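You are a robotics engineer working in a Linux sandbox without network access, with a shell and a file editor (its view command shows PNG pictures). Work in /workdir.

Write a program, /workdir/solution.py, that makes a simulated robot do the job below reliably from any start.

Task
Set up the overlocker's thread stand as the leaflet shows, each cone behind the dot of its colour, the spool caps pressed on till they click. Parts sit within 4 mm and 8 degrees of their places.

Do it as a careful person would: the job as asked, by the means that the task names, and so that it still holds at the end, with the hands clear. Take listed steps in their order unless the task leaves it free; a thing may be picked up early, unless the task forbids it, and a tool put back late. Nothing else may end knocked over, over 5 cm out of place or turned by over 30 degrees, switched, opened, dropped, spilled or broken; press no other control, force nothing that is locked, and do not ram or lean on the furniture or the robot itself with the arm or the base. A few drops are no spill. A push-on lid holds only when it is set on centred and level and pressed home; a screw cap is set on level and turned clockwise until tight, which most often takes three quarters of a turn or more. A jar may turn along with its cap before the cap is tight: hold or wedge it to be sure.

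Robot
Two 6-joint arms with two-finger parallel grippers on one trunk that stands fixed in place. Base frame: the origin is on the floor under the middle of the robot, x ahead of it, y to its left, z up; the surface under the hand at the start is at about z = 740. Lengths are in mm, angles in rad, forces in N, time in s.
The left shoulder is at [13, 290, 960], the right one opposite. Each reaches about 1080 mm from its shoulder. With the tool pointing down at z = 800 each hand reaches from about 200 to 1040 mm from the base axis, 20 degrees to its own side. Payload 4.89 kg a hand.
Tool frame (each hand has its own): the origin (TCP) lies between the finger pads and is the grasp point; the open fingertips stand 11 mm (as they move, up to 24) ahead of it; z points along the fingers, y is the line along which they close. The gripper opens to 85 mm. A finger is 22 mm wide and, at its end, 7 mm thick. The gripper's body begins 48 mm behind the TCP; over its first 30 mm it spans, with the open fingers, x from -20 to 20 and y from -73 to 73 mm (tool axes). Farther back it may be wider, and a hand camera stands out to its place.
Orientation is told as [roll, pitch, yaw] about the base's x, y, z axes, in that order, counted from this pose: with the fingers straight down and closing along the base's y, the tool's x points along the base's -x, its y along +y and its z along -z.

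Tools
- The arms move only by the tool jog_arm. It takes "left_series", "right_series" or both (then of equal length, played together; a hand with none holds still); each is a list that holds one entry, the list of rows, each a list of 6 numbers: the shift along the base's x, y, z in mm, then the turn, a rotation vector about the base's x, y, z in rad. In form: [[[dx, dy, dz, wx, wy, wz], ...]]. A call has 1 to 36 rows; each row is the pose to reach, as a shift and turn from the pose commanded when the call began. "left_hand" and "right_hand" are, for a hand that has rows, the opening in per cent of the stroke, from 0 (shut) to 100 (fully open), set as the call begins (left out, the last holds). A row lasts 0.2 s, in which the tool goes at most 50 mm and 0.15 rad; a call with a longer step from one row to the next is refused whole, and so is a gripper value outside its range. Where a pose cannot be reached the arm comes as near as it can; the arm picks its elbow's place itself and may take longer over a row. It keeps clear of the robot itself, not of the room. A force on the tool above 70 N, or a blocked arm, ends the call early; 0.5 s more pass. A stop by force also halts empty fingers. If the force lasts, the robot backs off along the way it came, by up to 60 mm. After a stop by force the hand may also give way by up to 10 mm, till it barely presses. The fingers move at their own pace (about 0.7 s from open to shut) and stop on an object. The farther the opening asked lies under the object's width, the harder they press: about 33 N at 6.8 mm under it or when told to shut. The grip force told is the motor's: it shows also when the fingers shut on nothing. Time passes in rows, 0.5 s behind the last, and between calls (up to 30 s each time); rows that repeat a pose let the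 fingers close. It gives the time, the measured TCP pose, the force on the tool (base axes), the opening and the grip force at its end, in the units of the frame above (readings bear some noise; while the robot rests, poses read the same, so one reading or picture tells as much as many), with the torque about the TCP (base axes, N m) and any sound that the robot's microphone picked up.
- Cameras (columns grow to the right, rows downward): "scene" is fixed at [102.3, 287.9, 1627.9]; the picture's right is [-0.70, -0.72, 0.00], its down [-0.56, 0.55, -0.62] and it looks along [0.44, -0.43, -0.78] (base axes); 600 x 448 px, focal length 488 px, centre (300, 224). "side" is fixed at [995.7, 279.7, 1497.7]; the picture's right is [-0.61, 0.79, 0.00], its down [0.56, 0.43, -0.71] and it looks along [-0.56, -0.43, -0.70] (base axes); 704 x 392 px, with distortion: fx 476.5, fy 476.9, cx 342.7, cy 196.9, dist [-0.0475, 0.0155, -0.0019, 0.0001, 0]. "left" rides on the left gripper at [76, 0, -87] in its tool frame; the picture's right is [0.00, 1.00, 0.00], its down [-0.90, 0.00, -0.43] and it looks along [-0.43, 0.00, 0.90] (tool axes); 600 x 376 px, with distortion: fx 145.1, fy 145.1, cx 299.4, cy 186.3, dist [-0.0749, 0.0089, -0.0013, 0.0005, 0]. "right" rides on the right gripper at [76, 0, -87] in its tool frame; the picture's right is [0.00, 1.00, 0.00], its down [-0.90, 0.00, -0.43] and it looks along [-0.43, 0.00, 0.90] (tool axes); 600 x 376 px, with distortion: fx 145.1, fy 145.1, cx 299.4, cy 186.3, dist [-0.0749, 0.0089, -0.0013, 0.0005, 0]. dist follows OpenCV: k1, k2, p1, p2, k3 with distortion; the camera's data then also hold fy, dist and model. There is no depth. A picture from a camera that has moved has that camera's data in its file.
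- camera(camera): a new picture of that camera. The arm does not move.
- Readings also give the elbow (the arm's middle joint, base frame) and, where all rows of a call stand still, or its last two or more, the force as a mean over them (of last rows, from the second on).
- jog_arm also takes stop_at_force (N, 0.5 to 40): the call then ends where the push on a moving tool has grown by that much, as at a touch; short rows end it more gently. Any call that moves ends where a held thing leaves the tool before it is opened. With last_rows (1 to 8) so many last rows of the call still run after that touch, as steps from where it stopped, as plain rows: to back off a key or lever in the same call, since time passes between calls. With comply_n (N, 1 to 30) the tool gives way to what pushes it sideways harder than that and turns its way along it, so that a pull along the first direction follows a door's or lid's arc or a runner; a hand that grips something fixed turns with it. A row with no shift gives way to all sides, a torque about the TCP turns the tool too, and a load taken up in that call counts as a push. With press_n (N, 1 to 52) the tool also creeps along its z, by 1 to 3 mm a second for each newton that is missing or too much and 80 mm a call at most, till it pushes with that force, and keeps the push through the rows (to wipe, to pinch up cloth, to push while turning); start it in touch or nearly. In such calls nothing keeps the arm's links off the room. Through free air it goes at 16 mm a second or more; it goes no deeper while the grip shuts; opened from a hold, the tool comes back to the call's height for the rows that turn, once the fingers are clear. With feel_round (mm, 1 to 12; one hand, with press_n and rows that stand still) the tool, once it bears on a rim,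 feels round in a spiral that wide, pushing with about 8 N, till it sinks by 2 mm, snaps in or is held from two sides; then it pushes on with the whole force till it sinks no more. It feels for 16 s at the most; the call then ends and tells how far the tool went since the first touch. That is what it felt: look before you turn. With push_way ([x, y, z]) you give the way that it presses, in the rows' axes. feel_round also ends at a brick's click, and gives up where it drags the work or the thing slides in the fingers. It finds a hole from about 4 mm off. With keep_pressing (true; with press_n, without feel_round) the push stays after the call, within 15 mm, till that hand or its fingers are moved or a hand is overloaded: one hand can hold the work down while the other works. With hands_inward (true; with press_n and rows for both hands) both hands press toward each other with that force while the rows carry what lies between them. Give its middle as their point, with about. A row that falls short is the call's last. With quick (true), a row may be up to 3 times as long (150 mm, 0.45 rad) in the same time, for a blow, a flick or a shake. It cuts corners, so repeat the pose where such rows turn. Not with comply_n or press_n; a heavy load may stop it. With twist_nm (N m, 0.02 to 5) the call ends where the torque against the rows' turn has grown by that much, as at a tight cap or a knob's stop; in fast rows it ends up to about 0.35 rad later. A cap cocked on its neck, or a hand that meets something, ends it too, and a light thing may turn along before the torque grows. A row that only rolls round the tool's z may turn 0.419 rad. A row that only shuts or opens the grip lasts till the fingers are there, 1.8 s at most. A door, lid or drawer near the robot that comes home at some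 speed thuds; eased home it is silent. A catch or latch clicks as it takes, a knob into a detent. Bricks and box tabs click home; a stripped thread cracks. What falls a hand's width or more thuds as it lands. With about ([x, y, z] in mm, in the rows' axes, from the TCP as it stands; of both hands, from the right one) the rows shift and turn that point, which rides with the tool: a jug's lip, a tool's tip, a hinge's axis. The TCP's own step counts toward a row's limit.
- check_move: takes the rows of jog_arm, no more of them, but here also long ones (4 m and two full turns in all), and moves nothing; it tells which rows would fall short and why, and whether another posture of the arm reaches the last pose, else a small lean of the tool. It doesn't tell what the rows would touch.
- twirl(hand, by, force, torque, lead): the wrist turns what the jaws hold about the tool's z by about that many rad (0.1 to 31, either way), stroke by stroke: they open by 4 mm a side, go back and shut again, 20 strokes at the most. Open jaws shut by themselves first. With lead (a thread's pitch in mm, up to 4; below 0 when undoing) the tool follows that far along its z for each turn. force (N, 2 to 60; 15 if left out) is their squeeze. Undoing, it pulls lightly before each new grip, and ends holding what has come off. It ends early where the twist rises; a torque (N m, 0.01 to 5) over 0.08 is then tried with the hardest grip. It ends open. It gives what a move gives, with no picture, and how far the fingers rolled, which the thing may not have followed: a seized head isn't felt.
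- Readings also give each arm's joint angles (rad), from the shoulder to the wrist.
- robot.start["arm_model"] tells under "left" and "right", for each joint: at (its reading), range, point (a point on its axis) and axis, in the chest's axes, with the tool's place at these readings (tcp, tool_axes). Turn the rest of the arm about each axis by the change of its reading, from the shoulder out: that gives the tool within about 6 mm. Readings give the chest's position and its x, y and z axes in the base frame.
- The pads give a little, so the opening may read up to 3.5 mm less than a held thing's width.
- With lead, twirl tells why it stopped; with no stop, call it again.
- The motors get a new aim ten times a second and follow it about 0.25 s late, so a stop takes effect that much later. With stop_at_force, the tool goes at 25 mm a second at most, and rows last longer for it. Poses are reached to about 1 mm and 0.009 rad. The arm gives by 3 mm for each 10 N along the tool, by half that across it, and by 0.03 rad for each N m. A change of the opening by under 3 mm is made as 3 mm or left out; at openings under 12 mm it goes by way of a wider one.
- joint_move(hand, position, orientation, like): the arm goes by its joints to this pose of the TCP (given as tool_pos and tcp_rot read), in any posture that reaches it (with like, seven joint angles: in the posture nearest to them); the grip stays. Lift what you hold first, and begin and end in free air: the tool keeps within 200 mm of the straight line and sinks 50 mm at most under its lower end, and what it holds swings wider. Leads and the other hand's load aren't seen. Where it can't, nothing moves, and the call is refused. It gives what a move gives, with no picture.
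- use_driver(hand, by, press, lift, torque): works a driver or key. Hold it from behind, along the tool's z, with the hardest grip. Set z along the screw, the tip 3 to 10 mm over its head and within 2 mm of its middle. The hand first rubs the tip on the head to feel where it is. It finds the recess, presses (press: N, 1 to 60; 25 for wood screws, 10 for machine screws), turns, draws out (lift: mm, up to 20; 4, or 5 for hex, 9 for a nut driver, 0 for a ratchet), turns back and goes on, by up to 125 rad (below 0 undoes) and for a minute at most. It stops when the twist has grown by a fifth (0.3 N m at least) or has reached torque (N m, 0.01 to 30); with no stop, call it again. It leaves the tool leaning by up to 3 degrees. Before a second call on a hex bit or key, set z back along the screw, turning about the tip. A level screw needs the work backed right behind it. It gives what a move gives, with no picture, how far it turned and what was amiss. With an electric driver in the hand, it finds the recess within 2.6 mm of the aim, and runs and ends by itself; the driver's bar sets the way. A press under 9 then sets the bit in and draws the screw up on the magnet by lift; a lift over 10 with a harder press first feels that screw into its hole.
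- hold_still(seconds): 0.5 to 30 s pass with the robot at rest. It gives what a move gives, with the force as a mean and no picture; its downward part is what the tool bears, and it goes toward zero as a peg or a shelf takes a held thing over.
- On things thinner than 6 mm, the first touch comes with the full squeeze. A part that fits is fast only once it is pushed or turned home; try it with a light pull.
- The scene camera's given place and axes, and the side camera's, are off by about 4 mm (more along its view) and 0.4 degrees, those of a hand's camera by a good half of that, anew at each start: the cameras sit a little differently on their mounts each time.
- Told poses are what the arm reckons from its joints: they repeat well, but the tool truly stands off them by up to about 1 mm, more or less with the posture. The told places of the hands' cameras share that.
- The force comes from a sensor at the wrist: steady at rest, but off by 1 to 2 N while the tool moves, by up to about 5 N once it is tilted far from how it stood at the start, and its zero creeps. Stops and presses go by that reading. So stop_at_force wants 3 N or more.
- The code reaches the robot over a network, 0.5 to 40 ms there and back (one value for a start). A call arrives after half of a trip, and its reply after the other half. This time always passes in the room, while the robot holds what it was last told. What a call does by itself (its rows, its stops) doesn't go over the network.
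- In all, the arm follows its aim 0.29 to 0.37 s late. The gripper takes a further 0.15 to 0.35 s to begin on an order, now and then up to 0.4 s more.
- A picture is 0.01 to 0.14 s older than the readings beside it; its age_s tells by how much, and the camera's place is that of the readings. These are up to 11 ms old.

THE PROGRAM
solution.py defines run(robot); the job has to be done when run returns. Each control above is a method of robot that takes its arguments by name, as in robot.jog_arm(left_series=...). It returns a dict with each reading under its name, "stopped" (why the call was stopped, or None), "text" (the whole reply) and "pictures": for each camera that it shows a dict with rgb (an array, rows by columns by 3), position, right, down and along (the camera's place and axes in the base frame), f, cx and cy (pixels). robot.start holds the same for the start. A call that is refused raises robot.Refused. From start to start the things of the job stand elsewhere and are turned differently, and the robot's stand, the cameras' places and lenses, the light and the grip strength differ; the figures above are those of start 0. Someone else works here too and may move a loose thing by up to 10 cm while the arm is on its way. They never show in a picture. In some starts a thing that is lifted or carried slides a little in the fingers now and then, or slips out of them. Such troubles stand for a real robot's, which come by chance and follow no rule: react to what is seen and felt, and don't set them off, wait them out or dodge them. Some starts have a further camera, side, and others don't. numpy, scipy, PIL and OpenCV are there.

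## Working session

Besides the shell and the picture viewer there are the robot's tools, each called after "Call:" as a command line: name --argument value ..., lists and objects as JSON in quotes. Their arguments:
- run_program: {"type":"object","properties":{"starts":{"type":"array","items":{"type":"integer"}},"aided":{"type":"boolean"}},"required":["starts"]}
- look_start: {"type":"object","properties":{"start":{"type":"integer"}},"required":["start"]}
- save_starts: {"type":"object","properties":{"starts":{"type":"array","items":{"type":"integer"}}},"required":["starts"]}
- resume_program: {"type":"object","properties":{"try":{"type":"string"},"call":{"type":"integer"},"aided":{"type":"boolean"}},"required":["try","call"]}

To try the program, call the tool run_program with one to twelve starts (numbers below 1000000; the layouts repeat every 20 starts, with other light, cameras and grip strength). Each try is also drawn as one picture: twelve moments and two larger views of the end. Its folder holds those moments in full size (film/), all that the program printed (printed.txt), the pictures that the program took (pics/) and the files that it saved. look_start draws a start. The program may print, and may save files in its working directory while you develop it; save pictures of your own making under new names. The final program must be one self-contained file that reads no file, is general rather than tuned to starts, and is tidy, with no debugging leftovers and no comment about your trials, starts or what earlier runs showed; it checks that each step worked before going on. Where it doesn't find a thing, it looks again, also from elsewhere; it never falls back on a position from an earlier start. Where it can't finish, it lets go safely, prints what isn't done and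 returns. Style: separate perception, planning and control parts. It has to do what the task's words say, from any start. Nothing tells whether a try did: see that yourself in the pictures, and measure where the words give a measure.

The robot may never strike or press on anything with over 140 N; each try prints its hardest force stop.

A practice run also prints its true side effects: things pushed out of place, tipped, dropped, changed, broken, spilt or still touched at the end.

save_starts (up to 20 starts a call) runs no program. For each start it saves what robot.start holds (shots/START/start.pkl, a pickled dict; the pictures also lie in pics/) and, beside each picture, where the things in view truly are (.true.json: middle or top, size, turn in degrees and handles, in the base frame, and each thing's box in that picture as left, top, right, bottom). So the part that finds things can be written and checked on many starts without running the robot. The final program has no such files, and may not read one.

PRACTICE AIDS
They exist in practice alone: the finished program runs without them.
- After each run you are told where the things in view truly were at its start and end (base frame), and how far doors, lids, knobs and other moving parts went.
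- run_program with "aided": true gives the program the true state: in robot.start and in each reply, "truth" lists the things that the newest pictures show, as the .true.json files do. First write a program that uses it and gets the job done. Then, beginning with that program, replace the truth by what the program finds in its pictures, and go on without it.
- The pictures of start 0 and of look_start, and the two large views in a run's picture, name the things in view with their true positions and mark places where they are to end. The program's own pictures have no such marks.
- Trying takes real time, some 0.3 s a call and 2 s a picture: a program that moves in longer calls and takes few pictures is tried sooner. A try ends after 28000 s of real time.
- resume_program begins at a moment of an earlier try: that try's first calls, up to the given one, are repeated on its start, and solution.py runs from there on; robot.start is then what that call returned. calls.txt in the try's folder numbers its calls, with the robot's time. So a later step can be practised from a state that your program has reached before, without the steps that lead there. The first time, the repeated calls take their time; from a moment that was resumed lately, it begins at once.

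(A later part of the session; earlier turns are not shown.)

```bash
cd /workdir; cat src/c_scene.py
```

```text
TABLE_LEVEL = 740
SURE, PLAUSIBLE = 0.5, 0.36                 # ratings
LEVEL = (4, 4, 0.7, 0.002, 0.002, 0.05)     # the spread of a thing that stands on a known level
FREE = (5, 5, 4, 0.15, 0.15, 0.1)           # of one that may lean or lie
PIVOTING = (1, 1, 1, 0.05, 0.05, 0.03)      # of one that is held at one point
PERCHED = (1, 1, 3, 0.05, 0.05, 0.02)       # and of one that sits on a rod


def all_round(count):
    return np.arange(count) * 2 * np.pi / count


def best_distinct(candidates, polish, count, threshold):
    """Polishes the leading candidates and keeps the best that are different things."""
    leading = []
    for candidate in candidates:
        if len(leading) < 2 * count + 6 and not any(
                candidate.distance(other) < 8 and angle_between(candidate.pose.axis, other.pose.axis) < 0.3
                for other in leading):
            leading.append(candidate)
    kept = []
    for thing in best_first(map(polish, leading)):
        if thing.score > threshold and not any(thing.overlaps(other) for other in kept):
            kept.append(thing)
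    return kept[:count]


def cut_short(thing, views, others):
    """The match, rated down if it is a lying rod that is only a piece of some longer edge."""
    if thing.shape not in RODS or abs(thing.pose.axis[2]) > 0.9:
        return thing
    along = 0.6 * thing.shape.height * thing.pose.axis
    beyond = rate(thing, views, others, np.array([along, -along])).max()
    return Thing(thing.shape, thing.pose, thing.score - 2 * max(0, beyond - 0.6 * thing.score))


def find_base(view, middle, reach):
    stances = [resting(BASE, 0, yaw, TABLE_LEVEL + MAT_THICKNESS) for yaw in all_round(120)]
    found = best_distinct(search(BASE, [view], stances, middle, reach, step=4),
                          lambda base: refine(base, [view], (5, 5, 5, 0.002, 0.002, 0.05)), 1, SURE)
    return found[0] if found else None


def find_pushed(thing, views, riders):
    """The pose of a base or rack that was pushed along with the things on it, or None."""
    def polish(candidate):
        motion = candidate.pose * thing.pose.inverse()
        return refine(candidate, views, LEVEL, [Thing(rider.shape, motion * rider.pose) for rider in riders])

    stances = [resting(thing.shape, 0, thing.pose.yaw + swing, thing.pose.p[2])
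               for swing in np.arange(-0.8, 0.8, 0.05)]
    found = best_distinct(search(thing.shape, views, stances, thing.pose.p[:2], 160, step=4), polish, 1, SURE)
    return found[0].pose if found else None


def read_dots(base, views):
    """The colours of the base's dots, in the order of its slots."""
    dots = base.pose.apply([ring(3, BASE_HEIGHT, 8)[0] + [DOT_X, y, 0] for y in SLOTS])
    tints = sum(sample(view.tint * (view.clear[..., None] > 0), view.project(dots)).sum(1) for view in views)
    hues = np.arctan2(tints[:, 1], tints[:, 0])
    return max(itertools.permutations(COLOURS),
               key=lambda order: sum(np.cos(hue - HUES[colour][0]) for hue, colour in zip(hues, order)))


def end_for_end(rod):
    return Thing(rod.shape, Pose(rod.top, rod.pose.R @ turn(np.pi * X)), rod.score)


def tip_first(spindle, views, others):
    """A fallen spindle, taken so that its tip is the darker end."""
    shade = []
    for rod in (spindle, end_for_end(spindle)):
        points = rod.pose.apply(line(86 * Z, 94 * Z, 2)[0])
        levels = np.concatenate([sample(view.level, view.project(points))[view.sees(points, others)]
                                 for view in views])
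        shade.append(levels.mean() if len(levels) > 3 else np.nan)
    return end_for_end(spindle) if shade[1] < 0.85 * shade[0] else spindle


def in_hole(rod, foot, wide, views, others):
    """Measures a rod whose foot is in a hole; in a wide one it may lean against the rim."""
    straight = turn_between(rod.pose.axis, Z) @ rod.pose.R
    start = rod.laid(0, foot[2]) if rod.pose.axis[2] > 0.99 else Thing(rod.shape, Pose(foot, straight))
    upright = refine(start, views, LEVEL, others)
    if upright.score > 0.65 or not wide:
        return upright
    poses = [Pose(foot, turn(0.19 * turn(way * Z) @ X) @ straight) for way in all_round(12)]
    leaning = max((refine(Thing(rod.shape, pose), views, PIVOTING, others, pivot=foot, reaches=(5, 3, 2))
                   for pose in poses), key=lambda fit: fit.score)
    clearly = leaning.score > max(upright.score + 0.1, PLAUSIBLE) and leaning.pose.axis[2] < 0.99
    return leaning if clearly else upright


class Scene:
    """What is known to be on the table."""

    def __init__(self, base):
        self.base, self.mat, self.rack = base, None, None
        self.level = base.pose.p[2]             # the top of the mat
        self.home = base.pose.p.copy()
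        self.leaflet_x = self.home[0] + 115     # the leaflet leans back from no nearer than this
        self.loose = []
        self.fitted = []                        # (shape, pose on the base)
        self.phantoms = []                      # matches that turned out to be nothing

    def stand(self, pose=None):
        """The base and the parts fitted on it."""
        pose = pose or self.base.pose
        return [Thing(self.base.shape, pose), *[Thing(shape, pose * seat) for shape, seat in self.fitted]]

    def things(self, but=None):
        return [thing for thing in (*self.stand(), self.rack, *self.loose) if thing not in (None, but)]

    @property
    def table(self):
        return self.level - MAT_THICKNESS

    def levels(self):
        return self.level, self.table, self.level + BASE_HEIGHT

    def ground(self, points):
        """The height of the table, mat, rack or base under each point."""
        heights = np.full(len(points), self.table if self.mat else self.level)
        for thing in filter(None, (self.mat, self.rack, self.base)):
            over = np.all(np.abs(thing.pose.local(points)[:, :2]) < thing.shape.high[:2], axis=1)
            heights[over] = thing.pose.p[2] + thing.shape.height
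        return heights

    def settle(self, thing, views, others, seats=()):
        """Measures a loose thing; it is taken to rest squarely unless it clearly leans on something."""
        shape = thing.shape
        if shape in RODS and thing.pose.axis[2] > 0.96:
            for hole in (*seats, *self.rack_holes()):
                if np.linalg.norm((hole.p - thing.pose.p)[:2]) < 7:
                    return in_hole(thing, hole.p, hole not in seats, views, others)
            if thing.pose.axis[2] > 0.99:
                return refine(thing.laid(0, self.ground(thing.pose.p[None])[0]), views, LEVEL, others)
        free = self.out_of_base(refine(thing, views, FREE, others))
        free.score -= 0.15 * (not self.leans(free, others))
        angle, skin = free.tilt, free.skin()
        rest = min((0, *shape.handling.rests) if shape.handling else (0,), key=lambda rest: abs(rest - angle))
        if abs(rest - angle) > 0.35:
            return free
        levels = [*np.unique(self.ground(skin)), *[seat.p[2] for seat in seats if rest == 0]]
        level = min(levels, key=lambda z: abs(z - skin[:, 2].min()))
        square = self.out_of_base(refine(free.laid(rest, level), views, LEVEL, others, reaches=(3, 2, 1.5)))
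        return square if square.score > free.score - 0.04 else free

    def out_of_base(self, thing):
        """The match shifted out of the base's flank or, if it lies deep within the base, rated down."""
        points = self.base.pose.local(thing.skin())
        sunk = points[np.all(np.abs(points) < BASE.high - 5 * Z, axis=1)]
        if len(sunk) == 0:
            return thing
        ways = np.array([X, -X, Y, -Y])
        depths = np.abs(ways) @ BASE.high - (sunk @ ways.T).min(0)
        if depths.min() > 6:
            return Thing(thing.shape, thing.pose, thing.score - 0.3)
        shift = depths.min() * self.base.pose.R @ ways[depths.argmin()]
        return Thing(thing.shape, thing.pose.shifted(shift), thing.score)

    def leans(self, thing, others):
        """Whether the thing lies across an edge or against another thing, and is not sunk in the ground."""
        skin = thing.skin()[::3]
        heights = skin[:, 2] - self.ground(skin)
        if thing.pose.axis[2] < 0.98 and (heights < -2.5).mean() > 0.08:
            return False
        if np.ptp(skin[:, 2] - heights) > 5 and heights.min() < 3:
            return True
        return any(other.shape.encloses(other.pose.local(skin - drop * Z)).any()
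                   for other in others if other not in (self.base, self.rack) for drop in (0, 3))

    def find(self, shape, views, stances, count, step=3.0):
        """Up to so many things of that shape that are not known yet."""
        others = self.things()
        candidates = search(shape, views, stances, self.home[:2] - [60, 0], (240, 620), others, step)
        return best_distinct(candidates, lambda thing: self.settle(thing, views, others), count,
                             0.42 if shape.round else PLAUSIBLE)

    def standing(self, shape, yaws=(0,)):
        return [resting(shape, 0, yaw, self.level) for yaw in yaws]

    def find_rack(self, views):
        """Finds the rack and the rods in it; tells whether it did."""
        self.rack, self.loose = None, []
        for self.rack in self.find(RACK, views, self.standing(RACK, all_round(90)[:45]), 1, step=4):
            self.loose = self.rods_in_rack(views)
        return self.rack is not None

    def find_mat(self, views):
        stances = [resting(MAT, 0, yaw, self.table) for yaw in np.arange(-0.2, 0.21, 0.02)]
        fits = [refine(match, views, (4, 4, 0.1, 0.0002, 0.0002, 0.02), self.things())
                for match in search(MAT, views, stances, self.home[:2], 150, step=4, count=6)]
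        self.mat = max(fits, key=lambda mat: mat.score)
        self.leaflet_x = self.mat.skin()[:, 0].max() + 20

    def take_stock(self, views):
        """Finds the rack, the mat and the parts that stand on it or half off its edge."""
        self.find_rack(views)
        self.find_mat(views)
        for shape in CONES.values():
            self.loose += self.find(shape, views, self.standing(shape), 1)
        self.loose += self.find(GUIDE, views, self.standing(GUIDE, all_round(120)), 1)
        for shape in (HOLDER, CAP):
            astride = [resting(shape, 0.33, yaw, self.table) for yaw in all_round(4)]
            beside = resting(shape, 0, 0, self.table)
            self.loose += self.find(shape, views, [*self.standing(shape), *astride, beside], 4)

    def rods_in_rack(self, views):
        others = self.things()
        pairs = [[refine(Thing(shape, hole), views, (1, 1, 0.7, 0.002, 0.002, 0.01), others, reaches=(2, 1.5))
                  for shape in RODS] for hole in self.rack_holes()]
        tallest = max(pairs, key=lambda pair: pair[1].score - pair[0].score)
        return [pair[1] if pair is tallest else pair[0] for pair in pairs]

    def rack_holes(self):
        return [self.rack.pose * Pose((0, y, 0)) for y in RACK_HOLES] if self.rack else []

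    def postures(self, shape):
        """The ways in which a part may have come to rest, over the origin."""
        stances = [resting(shape, angle, yaw, level) for angle in (0, *shape.handling.rests)
                   for yaw in all_round(1 if shape.round and angle in (0, np.pi) else int(24 + shape.radius))
                   for level in self.levels()]
        if shape in RODS:
            stances += [resting(shape, np.pi / 2 + slope, yaw, self.level)
                        for slope in (-0.6, -0.4, -0.2, 0.2, 0.4, 0.6) for yaw in all_round(72)]
        if shape is GUIDE:      # it is long enough to stay on top of the row of caps
            top = max(thing.top[2] for thing in self.stand() if thing.shape is not MAST)
            stances += [resting(shape, 0, self.base.pose.yaw + swing, top) for swing in np.arange(-5, 6) / 20]
        return stances

    def perches(self, seats):
        """Poses in the seats, part way down to them and on top of the stand's rods."""
        tops = [thing.top for thing in self.stand() if thing.shape in RODS]
        return [*seats, *[seat.shifted(height * Z) for seat in seats for height in (12, 24)],
                *[Pose(top - depth * Z, self.base.pose.R) for top in tops for depth in (0, 7)]]

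    def behind_cones(self):
        """Poses of a guide that has fallen between the cones and the mast, where it is half hidden."""
        return [self.base.pose * resting(GUIDE, roll, yaw, BASE_HEIGHT).shifted((MAST_X - 16) * X)
                for roll in all_round(12)[:8] for yaw in (0, np.pi)]

    def judge(self, match, views, bare, others, seats):
        """The match settled, and rated by the bare views, which lack the edges of the known things."""
        thing = cut_short(self.settle(match, bare, others, seats), bare, others)
        if thing.shape is CAP and any(np.linalg.norm(thing.pose.p - seat.p) < 8 for seat in seats):
            fit = refine(thing, views, PERCHED, others)     # a cap shares its outline with its cone's rim
            return Thing(CAP, fit.pose, (fit.score + thing.score) / 2)
        if thing.shape is GUIDE:    # its eyes cannot be hidden inside a cone
            thing.score -= 0.05 * sum(other.shape.contains(other.pose.local(thing.skin())).sum() > 6
                                      for other in others if other.shape.round)
        return thing

    def find_strays(self, shape, views, middle, reach, seats):
        """The best matches for a part that may stand, lie, lean or sit in any of the seats."""
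        others = self.things()
        bare = [view.without([self.mat, *others]) for view in views]
        near, far = np.clip([middle[0] - reach[0], middle[0] + reach[0]], *self.mat.pose.p[0] + [-200, 215])
        found = search(shape, bare, self.postures(shape), ((near + far) / 2, middle[1]),
                       ((far - near) / 2, reach[1]), others, count=320)
        if shape in RODS:
            found += [self.settle(Thing(shape, hole), bare, others, seats)
                      for hole in (*seats, *self.rack_holes())]
        else:
            found += [refine(Thing(shape, perch), bare, PERCHED, others) for perch in self.perches(seats)]
        if shape is GUIDE:
            found += [snapped_to(Thing(shape, pose), bare, FREE, others) for pose in self.behind_cones()]

        def polish(match):
            thing = self.judge(match, views, bare, others, seats)
            thing.score -= 0.15 * sum(map(thing.overlaps, self.phantoms))
            return thing

        return [thing for thing in best_distinct(best_first(found), polish, 4, 0.15)
                if not any(map(thing.overlaps, self.loose))]

    def examine(self, part, views, seats):
        """The part in the posture that close views from several sides agree on best."""
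        shape, others = part.shape, self.things(but=part)
        bare = [view.without([self.mat, *others]) for view in views]
        rotations = [part.pose.R, part.pose.R @ turn(np.pi * (Z if shape is GUIDE else X))]
        if shape is GUIDE:
            rotations += [rotation @ turn(roll * Y) for rotation in rotations for roll in all_round(12)[1:]]
        elif shape not in RODS:
            rotations += [turn(yaw * Z) @ turn(angle * Y) for angle in (0, 0.5, *shape.handling.rests)
                          for yaw in all_round(12 if 0 < angle < np.pi else 1)]
        waist = shape.handling.waist * Z
        starts = [Thing(shape, Pose(part.pose.apply(waist) - rotation @ waist, rotation))
                  for rotation in rotations]
        fits = best_first(refine(start, bare, FREE, others, reaches=(5, 3, 2)) for start in starts)
        fits = best_first(self.judge(fit, views, bare, others, seats) for fit in (part, *fits[:8]))
        best, chance = fits[0], np.random.default_rng(0)
        for _ in range(4):      # a part that leans on something may be in any posture
            if shape in RODS or best.score > 0.6:
                break
            fits = best_first(self.judge(snapped_to(start, bare, FREE, others), views, bare, others, seats)
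                              for start in starts)
            best = best_first([best, fits[0]])[0]
            starts = [jolted(fit, chance) for fit in (part, best, *fits[:4]) for _ in range(4)]
        return tip_first(best, bare, others) if shape is SPINDLE and abs(best.pose.axis[2]) < 0.9 else best

    def follow_base(self, views, load=None):
        """Measures the base anew; tells whether it was found about where it was."""
        others = [*self.things()[1:], *filter(None, [load])]
        base = refine(self.base, views, (2, 2, 0.3, 0.001, 0.001, 0.01), others)
        if base.score < PLAUSIBLE or base.distance(self.base) > 4:
            return False
        self.base = base
        return True

    def find_pushed_base(self, views):
        pose = find_pushed(self.base, views, self.stand()[1:])
        self.base.pose = pose or self.base.pose
        return pose is not None

    def find_pushed_rack(self, views):
        rods = [thing for thing in self.loose
                if any(np.linalg.norm(thing.pose.p - hole.p) < 6 for hole in self.rack_holes())]
        pose = self.rack and find_pushed(self.rack, views, rods)
        if pose:
            motion = pose * self.rack.pose.inverse()
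            for thing in (self.rack, *rods):
                thing.pose = motion * thing.pose


def measure_load(view, load, others):
    """The held part as the picture shows it; it may have slid down, which does not show on a rod."""
    shape = load.shape
    slides = np.zeros(1) if shape in RODS else np.arange(-2, shape.height - shape.handling.lowest)
    scores = rate(load, [view], others, -slides[:, None] * Z) - 0.005 * np.abs(slides)
    slid = Thing(shape, load.pose.shifted(-slides[scores.argmax()] * Z))
    closing = view.tool.R[:, 1]
    across = unit(np.cross(closing, Z))
    pitch = 0.005 if angle_between(view.tool.axis, -Z) < 0.5 else 0.03
    fitted = refine(slid, [view], (0.4, 0.15, 1.5, 0.002, pitch, 0.002), others,
                    np.c_[across, closing, np.cross(across, closing)], view.tool.apply(12 * Z), (3, 2, 1.5))
    return fitted if fitted.score > 0.3 else load
```

```bash
cd /workdir; cat src/d_plan.py
```

```text
# ======================================================================================
# Planning
# ======================================================================================

MAX_TILT = 1.1      # of the tool from straight down
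LAST_DROP = 2.5     # a part may be let go that high over the mat
HOVER = 20          # between a part and the top of what it goes on or in
CRAMPED = 320       # an arm is cramped with its wrist nearer than this to its upright axis


def cheapest_first(options):
    """The items of (cost, item) pairs in the order of their costs, without those of infinite cost."""
    return [item for cost, item in sorted(options, key=lambda option: option[0]) if cost < np.inf]


class Terrain:
    """The height of whatever stands on the table, as seen from above."""
    CELL = 2.0

    def __init__(self, scene, things, floor):
        self.corner = scene.home[:2] - [600, 900]
        self.floor, self.scene = floor, scene
        self.tops = np.zeros((550, 900), np.float32)
        if scene.mat:
            outline = np.int32(self._cells(scene.mat.skin()))[::-1].T
            cv2.fillConvexPoly(self.tops, cv2.convexHull(outline), float(scene.level))
        for thing in things:
            points = thing.bulk()
            np.maximum.at(self.tops, self._cells(points), points[:, 2])
        self._widened = {}

    def _cells(self, points):
        cells = np.round((points[:, :2] - self.corner) / self.CELL).astype(int)
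        return tuple(np.clip(cells, 0, np.array(self.tops.shape) - 1).T)

    def widened(self, margin):
        if margin not in self._widened:
            disc = cv2.getStructuringElement(cv2.MORPH_ELLIPSE, (2 * round(margin / self.CELL) + 1,) * 2)
            self._widened[margin] = cv2.dilate(self.tops, disc)
        return self._widened[margin]

    def depth(self, points, margin):
        """How far the points must rise to pass over everything within the margin round them."""
        return float((np.maximum(self.widened(margin)[self._cells(points)], self.floor) - points[:, 2]).max())

    def share_blocked(self, points, margin):
        return float((self.widened(margin)[self._cells(points)] > points[:, 2]).mean())

    def depth_in_leaflet(self, points):
        """The same for the space where the leaflet may stand."""
        behind = points[:, 0] - self.scene.leaflet_x
        near = (behind > 0) & (np.abs(points[:, 1] - self.scene.home[1]) < 400)
        tops = self.scene.level + np.minimum(2.3 * behind[near], 265)
        return float((tops - points[near, 2]).max(initial=-1000))

    def clearing(self, points, margin):
        return max(self.depth(points, margin), self.depth_in_leaflet(points))


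class Workspace:
    """Rules of thumb for where one arm moves with ease."""

    def __init__(self, root, side):
        self.root, self.side = np.array(root, float), side

    def bearing(self, pose):
        return float(np.arctan2(pose.p[1] - self.root[1], pose.p[0] - self.root[0]))

    def swing_and_yaw(self, pose):
        """The tool's lean and its yaw, the yaw counted so that the wrist never winds up."""
        swing = turn_between(-Z, pose.axis)
        yaw = Pose(R=swing.T @ pose.R @ DOWN).yaw
        return Pose().turn_to(Pose(R=swing)), self.bearing(pose) + wrap(yaw - self.bearing(pose))

    def wrist(self, pose):
        """The wrist's direction and distance from the arm's upright axis."""
        wrist = (pose.p - WRIST * pose.axis - self.root) * [1, 1, 0]
        return unit(wrist), np.linalg.norm(wrist)

    def joints(self, pose):
        """The middles of the wrist's three joints, from the hand inward."""
        outward, radius = self.wrist(pose)
        across = turn((np.pi / 2 + self.side * np.arcsin(SIDESTEP / max(radius, SIDESTEP))) * Z) @ outward
        last = pose.p - WRIST * pose.axis
        middle = last - WRIST_LINK * unit(np.cross(across, -pose.axis))
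        return np.array([last, middle, middle + SIDESTEP * self.side * across])

    def housings(self, pose):
        """Points on the undersides of the wrist's joints, which hang low when the tool is tilted."""
        return (self.joints(pose)[:, None] + JOINT_HOUSING).reshape(-1, 3)

    def strain(self, pose):
        """Zero where the arm is at ease, over 1 where it is stretched, cramped or wound too far."""
        reach = np.linalg.norm(self.joints(pose)[2] - self.root)
        wound = abs(self.swing_and_yaw(pose)[1] - self.bearing(pose))
        return max(0, (reach - 780) / 35, (CRAMPED - self.wrist(pose)[1]) / 70, (wound - 2.3) / 0.4)

    def lift_for(self, pose, body, terrain):
        """How far the pose must rise for the body's points and the wrist to clear the terrain."""
        return terrain.clearing(np.r_[pose.apply(body), self.housings(pose)], 9)

    def between(self, start, end, step=25, turn_step=0.12):
        """Poses from the start to the end, both included, that cramp the arm no more than these two."""
        (swing0, yaw0), (swing1, yaw1) = self.swing_and_yaw(start), self.swing_and_yaw(end)
        turning = np.linalg.norm(swing1 - swing0) + abs(yaw1 - yaw0)
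        count = int(max(np.linalg.norm(end.p - start.p) / step, turning / turn_step)) + 1
        least = min(CRAMPED, self.wrist(start)[1], self.wrist(end)[1])

        def pose_at(share):
            swing, yaw = swing0 + share * (swing1 - swing0), yaw0 + share * (yaw1 - yaw0)
            pose = Pose(start.p + share * (end.p - start.p), turn(swing) @ turn(yaw * Z) @ DOWN)
            outward, radius = self.wrist(pose)
            return pose.shifted(max(0, least - radius) * outward)

        return [pose_at(share) for share in np.linspace(0, 1, count + 1)]

    def route(self, start, end, body, terrain, laden):
        """A path that clears the terrain with the body's points; with a load, no higher than needed."""
        straight = self.between(start, end, 8, 0.045)
        gone = np.array([np.linalg.norm((pose.p - start.p)[:2]) for pose in straight])
        best, clearance = None, 18 if laden else 10     # a load may slide down in the fingers
        for bow in (0, -45, 45, -90) if laden and gone[-1] > 150 else (0,):
            bows = bow * np.minimum(1, np.minimum(gone, gone[-1] - gone) / 90)
            poses = [pose.shifted(aside * X) for pose, aside in zip(straight, bows)]
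            need = [pose.p[2] + clearance + self.lift_for(pose, body, terrain) for pose in poses]
            need = maximum_filter1d(need, 9)    # the arm cuts corners
            need = np.minimum(np.maximum.accumulate(need), np.maximum.accumulate(need[::-1])[::-1])
            heights = np.maximum(need, min(start.p[2], end.p[2]) if laden else [pose.p[2] for pose in poses])
            poses = [pose.at_height(z) for pose, z in zip(poses, heights)]
            cost = (heights.mean() + 0.2 * abs(bow) + 100 * max(map(self.strain, poses[::3]))
                    + max(0, terrain.scene.home[0] - 160 - min(pose.p[0] for pose in poses)))
            if best is None or cost < best[0]:
                best = cost, poses
        poses = best[1]
        return [poses[0], *poses[:-1:2 if laden else 3], poses[-1], poses[-1], end]

    def viewpoints(self, point, offset, yaw, tilt, terrain, gap):
        """Tool poses that have the point at that offset from the camera, nearest to the wish first."""
        options = []
        for swerve, lean in itertools.product(wrap(all_round(12)), (0, -0.3, 0.3)):
            rotation = turn((yaw + swerve) * Z) @ turn(-(tilt + lean) * Y) @ DOWN
            pose = Pose(point - rotation @ (CAMERA + offset), rotation)
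            lift = max(0, 12 + self.lift_for(pose, hand_skin(gap), terrain))
            pose = pose.shifted(lift * Z)
            if self.strain(pose) < 1:
                options.append((abs(swerve) + 3 * abs(lean) + lift / 60 + 2 * self.strain(pose), pose))
        return cheapest_first(options)


@dataclass(eq=False)
class Grip:
    """A way to hold a part: the tool's pose in the part's frame, but for a spin about its axis."""
    pose: Pose
    width: float
    opening: float
    lean: float = 0         # of the tool against the part's axis
    from_above: bool = False
    give: float = 3.5       # the jaws may shut that much farther than the width


def grips_for(shape, angle):
    """The grips square to the axis that may suit a part which is at that angle from upright."""
    rules = shape.handling
    for lean, side in itertools.product(np.pi / 16 * np.arange(-15, 17), rules.sides):
        rotation, spin = turn(-lean * Y) @ DOWN, Pose(R=turn(side * Z))
        way, sin, cos = rotation[:, 2], np.sin(lean), np.cos(lean)
        if abs(lean) < MAX_TILT:
            beyond = 12 * abs(sin)
            if angle > 1:
                beyond = min(beyond, rules.width / 2 - 1.2 - 11 * cos)
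            tips = np.array([np.sign(lean) * beyond, 0, rules.lowest + 11 * abs(sin)])
            yield Grip(spin * Pose(tips - fingertip_depth(rules.width) * way, rotation),
                       rules.width, rules.width + rules.spare, lean, from_above=True)
        elif shape is not GUIDE:
            for beyond, across in ((6, 0), (4, 0), (4, 3 * np.sign(lean))):
                tips = rules.waist * Z + min(beyond, rules.girth / 2 - 1.2) * way + across * np.cross(way, Y)
                yield Grip(spin * Pose(tips - fingertip_depth(rules.girth) * way, rotation),
                           rules.girth, rules.girth + 20, lean)


def eye_grips():
    """The grips on the thread guide's eyes, by which it can be turned over."""
    for eye, lean, spin in itertools.product(EYES, np.pi / 16 * np.arange(4, 20), (0, np.pi)):
        rotation = turn(-lean * Y) @ DOWN @ turn(spin * Z)
        pose = Pose(eye + (8 - fingertip_depth(EYE_WIDTH)) * rotation[:, 2], rotation)
        yield Grip(pose, EYE_WIDTH, EYE_WIDTH + 16, lean)


def tip_clearance(shape, grip, angle):
    """How high the fingertips are over the ground when the part rests at that angle, leaning to the tool."""
    up = np.array([-np.sign(grip.lean) * np.sin(angle), 0, np.cos(angle)])
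    corners = grip.pose.apply([(x, 0, fingertip_depth(grip.width)) for x in (-11, 11)])
    return (corners @ up).min() - (shape.skin @ up).min()


def turning_grips(shape, angle, end):
    """The grips that can turn a part from one angle against upright to another, the least tilted first."""
    options = []
    for grip in eye_grips() if shape is GUIDE and angle > 0.5 else grips_for(shape, angle):
        tilt = max(abs(angle - abs(grip.lean)) * (angle > 0.5), abs(end - abs(grip.lean)))
        if tilt < MAX_TILT and tip_clearance(shape, grip, end) > -LAST_DROP:
            if angle < 1 or tip_clearance(shape, grip, angle) > 0.8:
                options.append((tilt, grip))
    return cheapest_first(options)


def ends_for(shape, angle):
    """The angles at which a part that is now at that angle may be set down, the most useful first."""
    rules = shape.handling
    return (*rules.rights, *[rest for rest in rules.rests if rest < angle + 0.7])


def goes_straight(part):
    """Whether the part's pose in the jaws would be sure enough to take it to its seat in one go."""
    return part.tilt < 0.1 or (part.shape in RODS and (part.tilt < 0.28 or abs(part.tilt - np.pi / 2) < 0.02))


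def pinches_for(part):
    """Tool poses that have some stretch of the part between the pads, with its width and a cost."""
    shape, skin = part.shape, part.skin()
    sizes = shape.high - shape.low
    length, lengthwise = sizes.max(), part.pose.R[:, sizes.argmax() if sizes.max() > 60 else 2]
    stations = np.linspace(-1, 1, 9) * (length / 2 - 10) if length > 80 else (0, -5, 5, -10, 10)
    tilts = (0, -0.4, 0.4, -0.75, 0.75, -1.05, 1.05)
    for station, yaw, tilt in itertools.product(stations, all_round(24), tilts):
        rotation = turn(yaw * Z) @ turn(tilt * Y) @ DOWN
        frame = Pose(part.centre + station * (lengthwise if length > 80 else rotation[:, 0]), rotation)
        skew = np.arcsin(min(1, abs(lengthwise @ frame.R[:, 1])))
        skew = skew if length > 80 else min(skew, np.pi / 2 - skew)
        between = frame.local(skin)
        between = between[np.abs(between[:, 0]) < 12]
        if len(between) == 0 or (length > 60 and skew > 0.2):
            continue
        (_, left, near), (_, right, far) = between.min(0), between.max(0)
        width = round(right - left)
        cost = 2 * abs(tilt) + 4 * abs(station) / length + width / 25 + 3 * skew
        for short in (0, 5, 10) if width < 73 else ():
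            tips = (near + far) / 2 + min(8, (far - near) / 2) - short
            yield frame * Pose((0, (left + right) / 2, tips - fingertip_depth(width))), width, cost + short


@dataclass
class Plan:
    """Where a part is picked and where it is let go, as tool poses in the part's frame."""
    grip: Grip
    pick: Pose
    place: Pose
    spot: Pose = None   # where it is set down on the mat, if it does not go to its seat


class Planner:
    """Chooses grips for one part that the arm reaches and that keep the hand clear of everything."""

    def __init__(self, scene, workspace, reaches, part):
        self.scene, self.workspace, self.reaches = scene, workspace, reaches
        self.part, self.shape, self.angle = part, part.shape, part.tilt
        others = scene.things(but=part)
        self.elsewhere = Terrain(scene, others, scene.table)
        # What the part rests on is no higher than its underside, however that was measured.
        underside = part.skin()[:, 2].min()
        self.around = Terrain(scene, others, min(scene.table, underside))
        self.around.tops[np.abs(self.around.tops - underside) < 3] = underside
        self.lift = max(60, 25 + self.around.depth(part.bulk(), 9))     # till it is over its neighbours
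        self._picks = {}

    def cost(self, tool, grip, terrain, rise):
        """How awkward the tool's pose is; infinite if it will not do."""
        tilt, roll = angle_between(tool.axis, -Z), abs(tool.R[2, 1])
        if tilt > MAX_TILT or roll > 0.45:
            return np.inf
        strain = max(self.workspace.strain(tool), self.workspace.strain(tool.shifted(rise * Z)))
        skin = tool.apply(np.r_[hand_skin(grip.width), hand_skin(grip.opening)])
        if strain >= 1 or terrain.depth(skin, 2) >= 0 or terrain.clearing(self.workspace.housings(tool), 9) > 0:
            return np.inf
        crowding = sum(terrain.depth(skin, margin) > 0 for margin in (4, 8, 14))
        wish = -self.workspace.side * np.pi / 2 + wrap(2 * self.scene.base.pose.yaw) / 2
        swerve = abs(wrap(self.workspace.swing_and_yaw(tool)[1] - wish))
        near_leaflet = max(0, terrain.depth_in_leaflet(skin)) / 15
        return 2 * tilt + 6 * roll + crowding + 2 * strain + swerve + near_leaflet

    def holds(self, pose, grip, terrain, rise=60):
        """The ways to hold the part in that pose with that grip, the best first."""
        holds = [Pose(R=turn(spin * Z)) * grip.pose for spin in all_round(self.shape.handling.symmetry)]
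        return cheapest_first((self.cost(pose * hold, grip, terrain, rise), hold) for hold in holds)

    def reachable(self, pose, holds, rise=60):
        return next((hold for hold in holds[:4] if self.reaches(pose * hold, rise)), None)

    def is_untried(self, hold):
        tool = self.part.pose * hold
        return all(np.linalg.norm(tool.turn_to(tried)) + np.linalg.norm(tool.p - tried.p) / 40 > 0.45
                   for tried in self.part.tries if tried)

    def pick(self, grip):
        """The best way to take hold of the part with that grip, or None."""
        if grip not in self._picks:
            holds = filter(self.is_untried, self.holds(self.part.pose, grip, self.around, self.lift))
            self._picks[grip] = self.reachable(self.part.pose, list(holds), self.lift)
        return self._picks[grip]

    def to_seat(self, seat, rise):
        """A plan that takes the part to its seat in one go, or None."""
        if not goes_straight(self.part):
            return None
        grips = [grip for grip in turning_grips(self.shape, self.angle, 0) if grip.from_above]
        unturned = grips[:5] if self.shape is MAST else []  # it goes in as it stood in the rack, if it can
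        for grip, leeway in (*zip(unturned, itertools.repeat(0.8)), *zip(grips, itertools.repeat(np.inf))):
            holds = self.holds(seat, grip, self.elsewhere, rise)
            pick = holds and self.pick(grip)
            if pick:
                picking = self.part.pose * pick
                holds = [hold for hold in holds if np.linalg.norm(picking.turn_to(seat * hold)) < leeway]
                if place := self.reachable(seat, holds, rise):
                    return Plan(grip, pick, place)
        return None

    def to_mat(self, near):
        """A plan that sets the part down on a free spot, as nearly upright as may be, or None."""
        rules = self.shape.handling
        for end in ends_for(self.shape, self.angle):
            for grip in turning_grips(self.shape, self.angle, end):
                landing = self.pick(grip) and self.landing(grip, end, near)
                if landing:
                    return Plan(grip, self.pick(grip), *landing)
        rests = sorted((*rules.rights[:1], *rules.rests), key=lambda rest: abs(rest - self.angle))
        for grip in self.pinches()[:12]:
            if self.reaches(self.part.pose * grip.pose, self.lift):
                for end in (*rests[:2], self.angle):
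                    landing = self.landing(grip, end, near)
                    if landing:
                        return Plan(grip, grip.pose, *landing)
        return None

    def pinches(self):
        """Makeshift grips for a part that is hemmed in, the best first."""
        part, options = self.part, []
        for tool, width, cost in pinches_for(part):
            for spare in (14, 7, 4):
                opening = width + spare
                hand = np.r_[hand_skin(width), hand_skin(opening)]
                lift = max(0, 1 + self.around.depth(tool.apply(hand), 2))
                raised = tool.shifted(lift * Z)
                if lift < 8 and self.pads_cover(raised, width) and self.passes_part(raised, opening):
                    grip = Grip(part.pose.inverse() * raised, width, opening, give=0.6 * width)
                    options.append((cost + lift / 3 + self.cost(raised, grip, self.around, self.lift), grip))
                    break
        return [grip for grip in cheapest_first(options) if self.is_untried(grip.pose)]

    def pads_cover(self, tool, width):
        """Whether the pads reach as far as where the part is that wide."""
        x, y, z = tool.local(self.part.skin()).T
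        covered = (np.abs(x) < 11) & (z < fingertip_depth(width) - 1)
        return covered.any() and np.ptp(y[covered]) > 0.94 * width

    def passes_part(self, tool, opening):
        """Whether the open hand comes down to that pose without touching the part."""
        trail = tool.apply(hand_skin(opening)) + np.arange(0, 60, 3)[:, None, None] * Z
        return not self.shape.contains(self.part.pose.local(trail)).any()

    def slide(self, way):
        """How far the part should slide that way to lie freest, and what share of it that frees."""
        shape, terrain = self.shape, self.around
        inset = (shape.skin[::3] - shape.middle) * (1 - 6 / (shape.high - shape.low))
        core = self.part.pose.apply(shape.middle + inset)
        gains = {0: 0}
        for length in range(30, 220, 10):
            moved = core + length * way
            off_table = np.any(np.abs(self.scene.mat.pose.local(moved.mean(0))[:2]) > (190, 420))
            if off_table or terrain.share_blocked(moved, 0) > terrain.share_blocked(core, 0) + 0.03:
                break
            gains[length] = terrain.share_blocked(core, 22) - terrain.share_blocked(moved, 22)
        return max(gains.items(), key=lambda item: min(item[1], 0.7))

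    def shove(self):
        """Where the shut fingers start to push the part into the open, and by what shift; or None."""
        skin, fist, options = self.part.skin(), Grip(Pose(), 0, 0), []
        for heading in self.scene.base.pose.yaw + all_round(16):
            way, across = turn(heading * Z)[:, :2].T
            length, gain = self.slide(way)
            if gain < 0.05:
                continue
            rear = skin[skin @ way < (skin @ way).min() + 3].mean(0)
            for aside, side, tilt in itertools.product((0, -10, 10), (-1, 1), (0, -0.4, 0.4)):
                rotation = turn((heading + side * np.pi / 2) * Z) @ turn(tilt * Y) @ DOWN
                tips = rear - 18 * way + aside * across
                tips[2] = skin[:, 2].min() + 2.5 + 11 * abs(np.sin(tilt))
                tool = Pose(tips - fingertip_depth(0) * rotation[:, 2], rotation)
                cost = max(self.cost(tool.shifted(gone * way), fist, self.around, 60)
                           for gone in range(0, length + 11, 10))
                if cost < np.inf and self.passes_part(tool, 0):
                    cost += length / 50 + abs(aside) / 10 - 8 * gain
                    options.append((cost, (tool, (length + 9) * way)))
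        return next(((tool, shift) for tool, shift in cheapest_first(options)[:12]
                     if self.reaches(tool, 60) and self.reaches(tool.shifted(shift), 60)), None)

    def landing(self, grip, angle, near):
        """A hold and a pose in which the part can be set down on a free piece of the mat, or None."""
        shape, terrain = self.shape, self.elsewhere
        grid = itertools.product(range(-110, 111, 20), range(-350, 351, 20), [0])
        spots = self.scene.mat.pose.apply(list(grid))
        spots[:, 2] = self.scene.level

        def awkwardness(spot):
            crowding = sum(terrain.depth(spot[None] + Z, margin) > 0 for margin in (30, 40, 56, 76))
            strain = self.workspace.strain(Pose(spot + 60 * Z, DOWN))
            return 150 * crowding + np.linalg.norm(spot - near) + 300 * strain

        onward = [other for end in (0, *ends_for(shape, angle)) if end < angle - 0.7
                  for other in turning_grips(shape, angle, end)]
        tried = []
        for spot in sorted(spots, key=awkwardness):
            if len(tried) == 10 or any(np.linalg.norm(spot - other) < 35 for other in tried):
                continue
            tried.append(spot)
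            for yaw in np.pi * (shape is not GUIDE) + np.array(sorted(wrap(all_round(8)), key=abs)):
                pose = resting(shape, angle, yaw, spot[2]).shifted(spot * [1, 1, 0])
                skin = pose.apply(shape.skin)
                if terrain.depth(skin + Z, 10) > 0 or self.scene.ground(skin).min() < spot[2] - 4:
                    continue
                if angle > 1 and not any(self.holds(pose, other, terrain) for other in onward):
                    continue
                hold = self.reachable(pose, self.holds(pose.shifted(LAST_DROP * Z), grip, terrain))
                if hold:
                    return hold, pose
        return None
```

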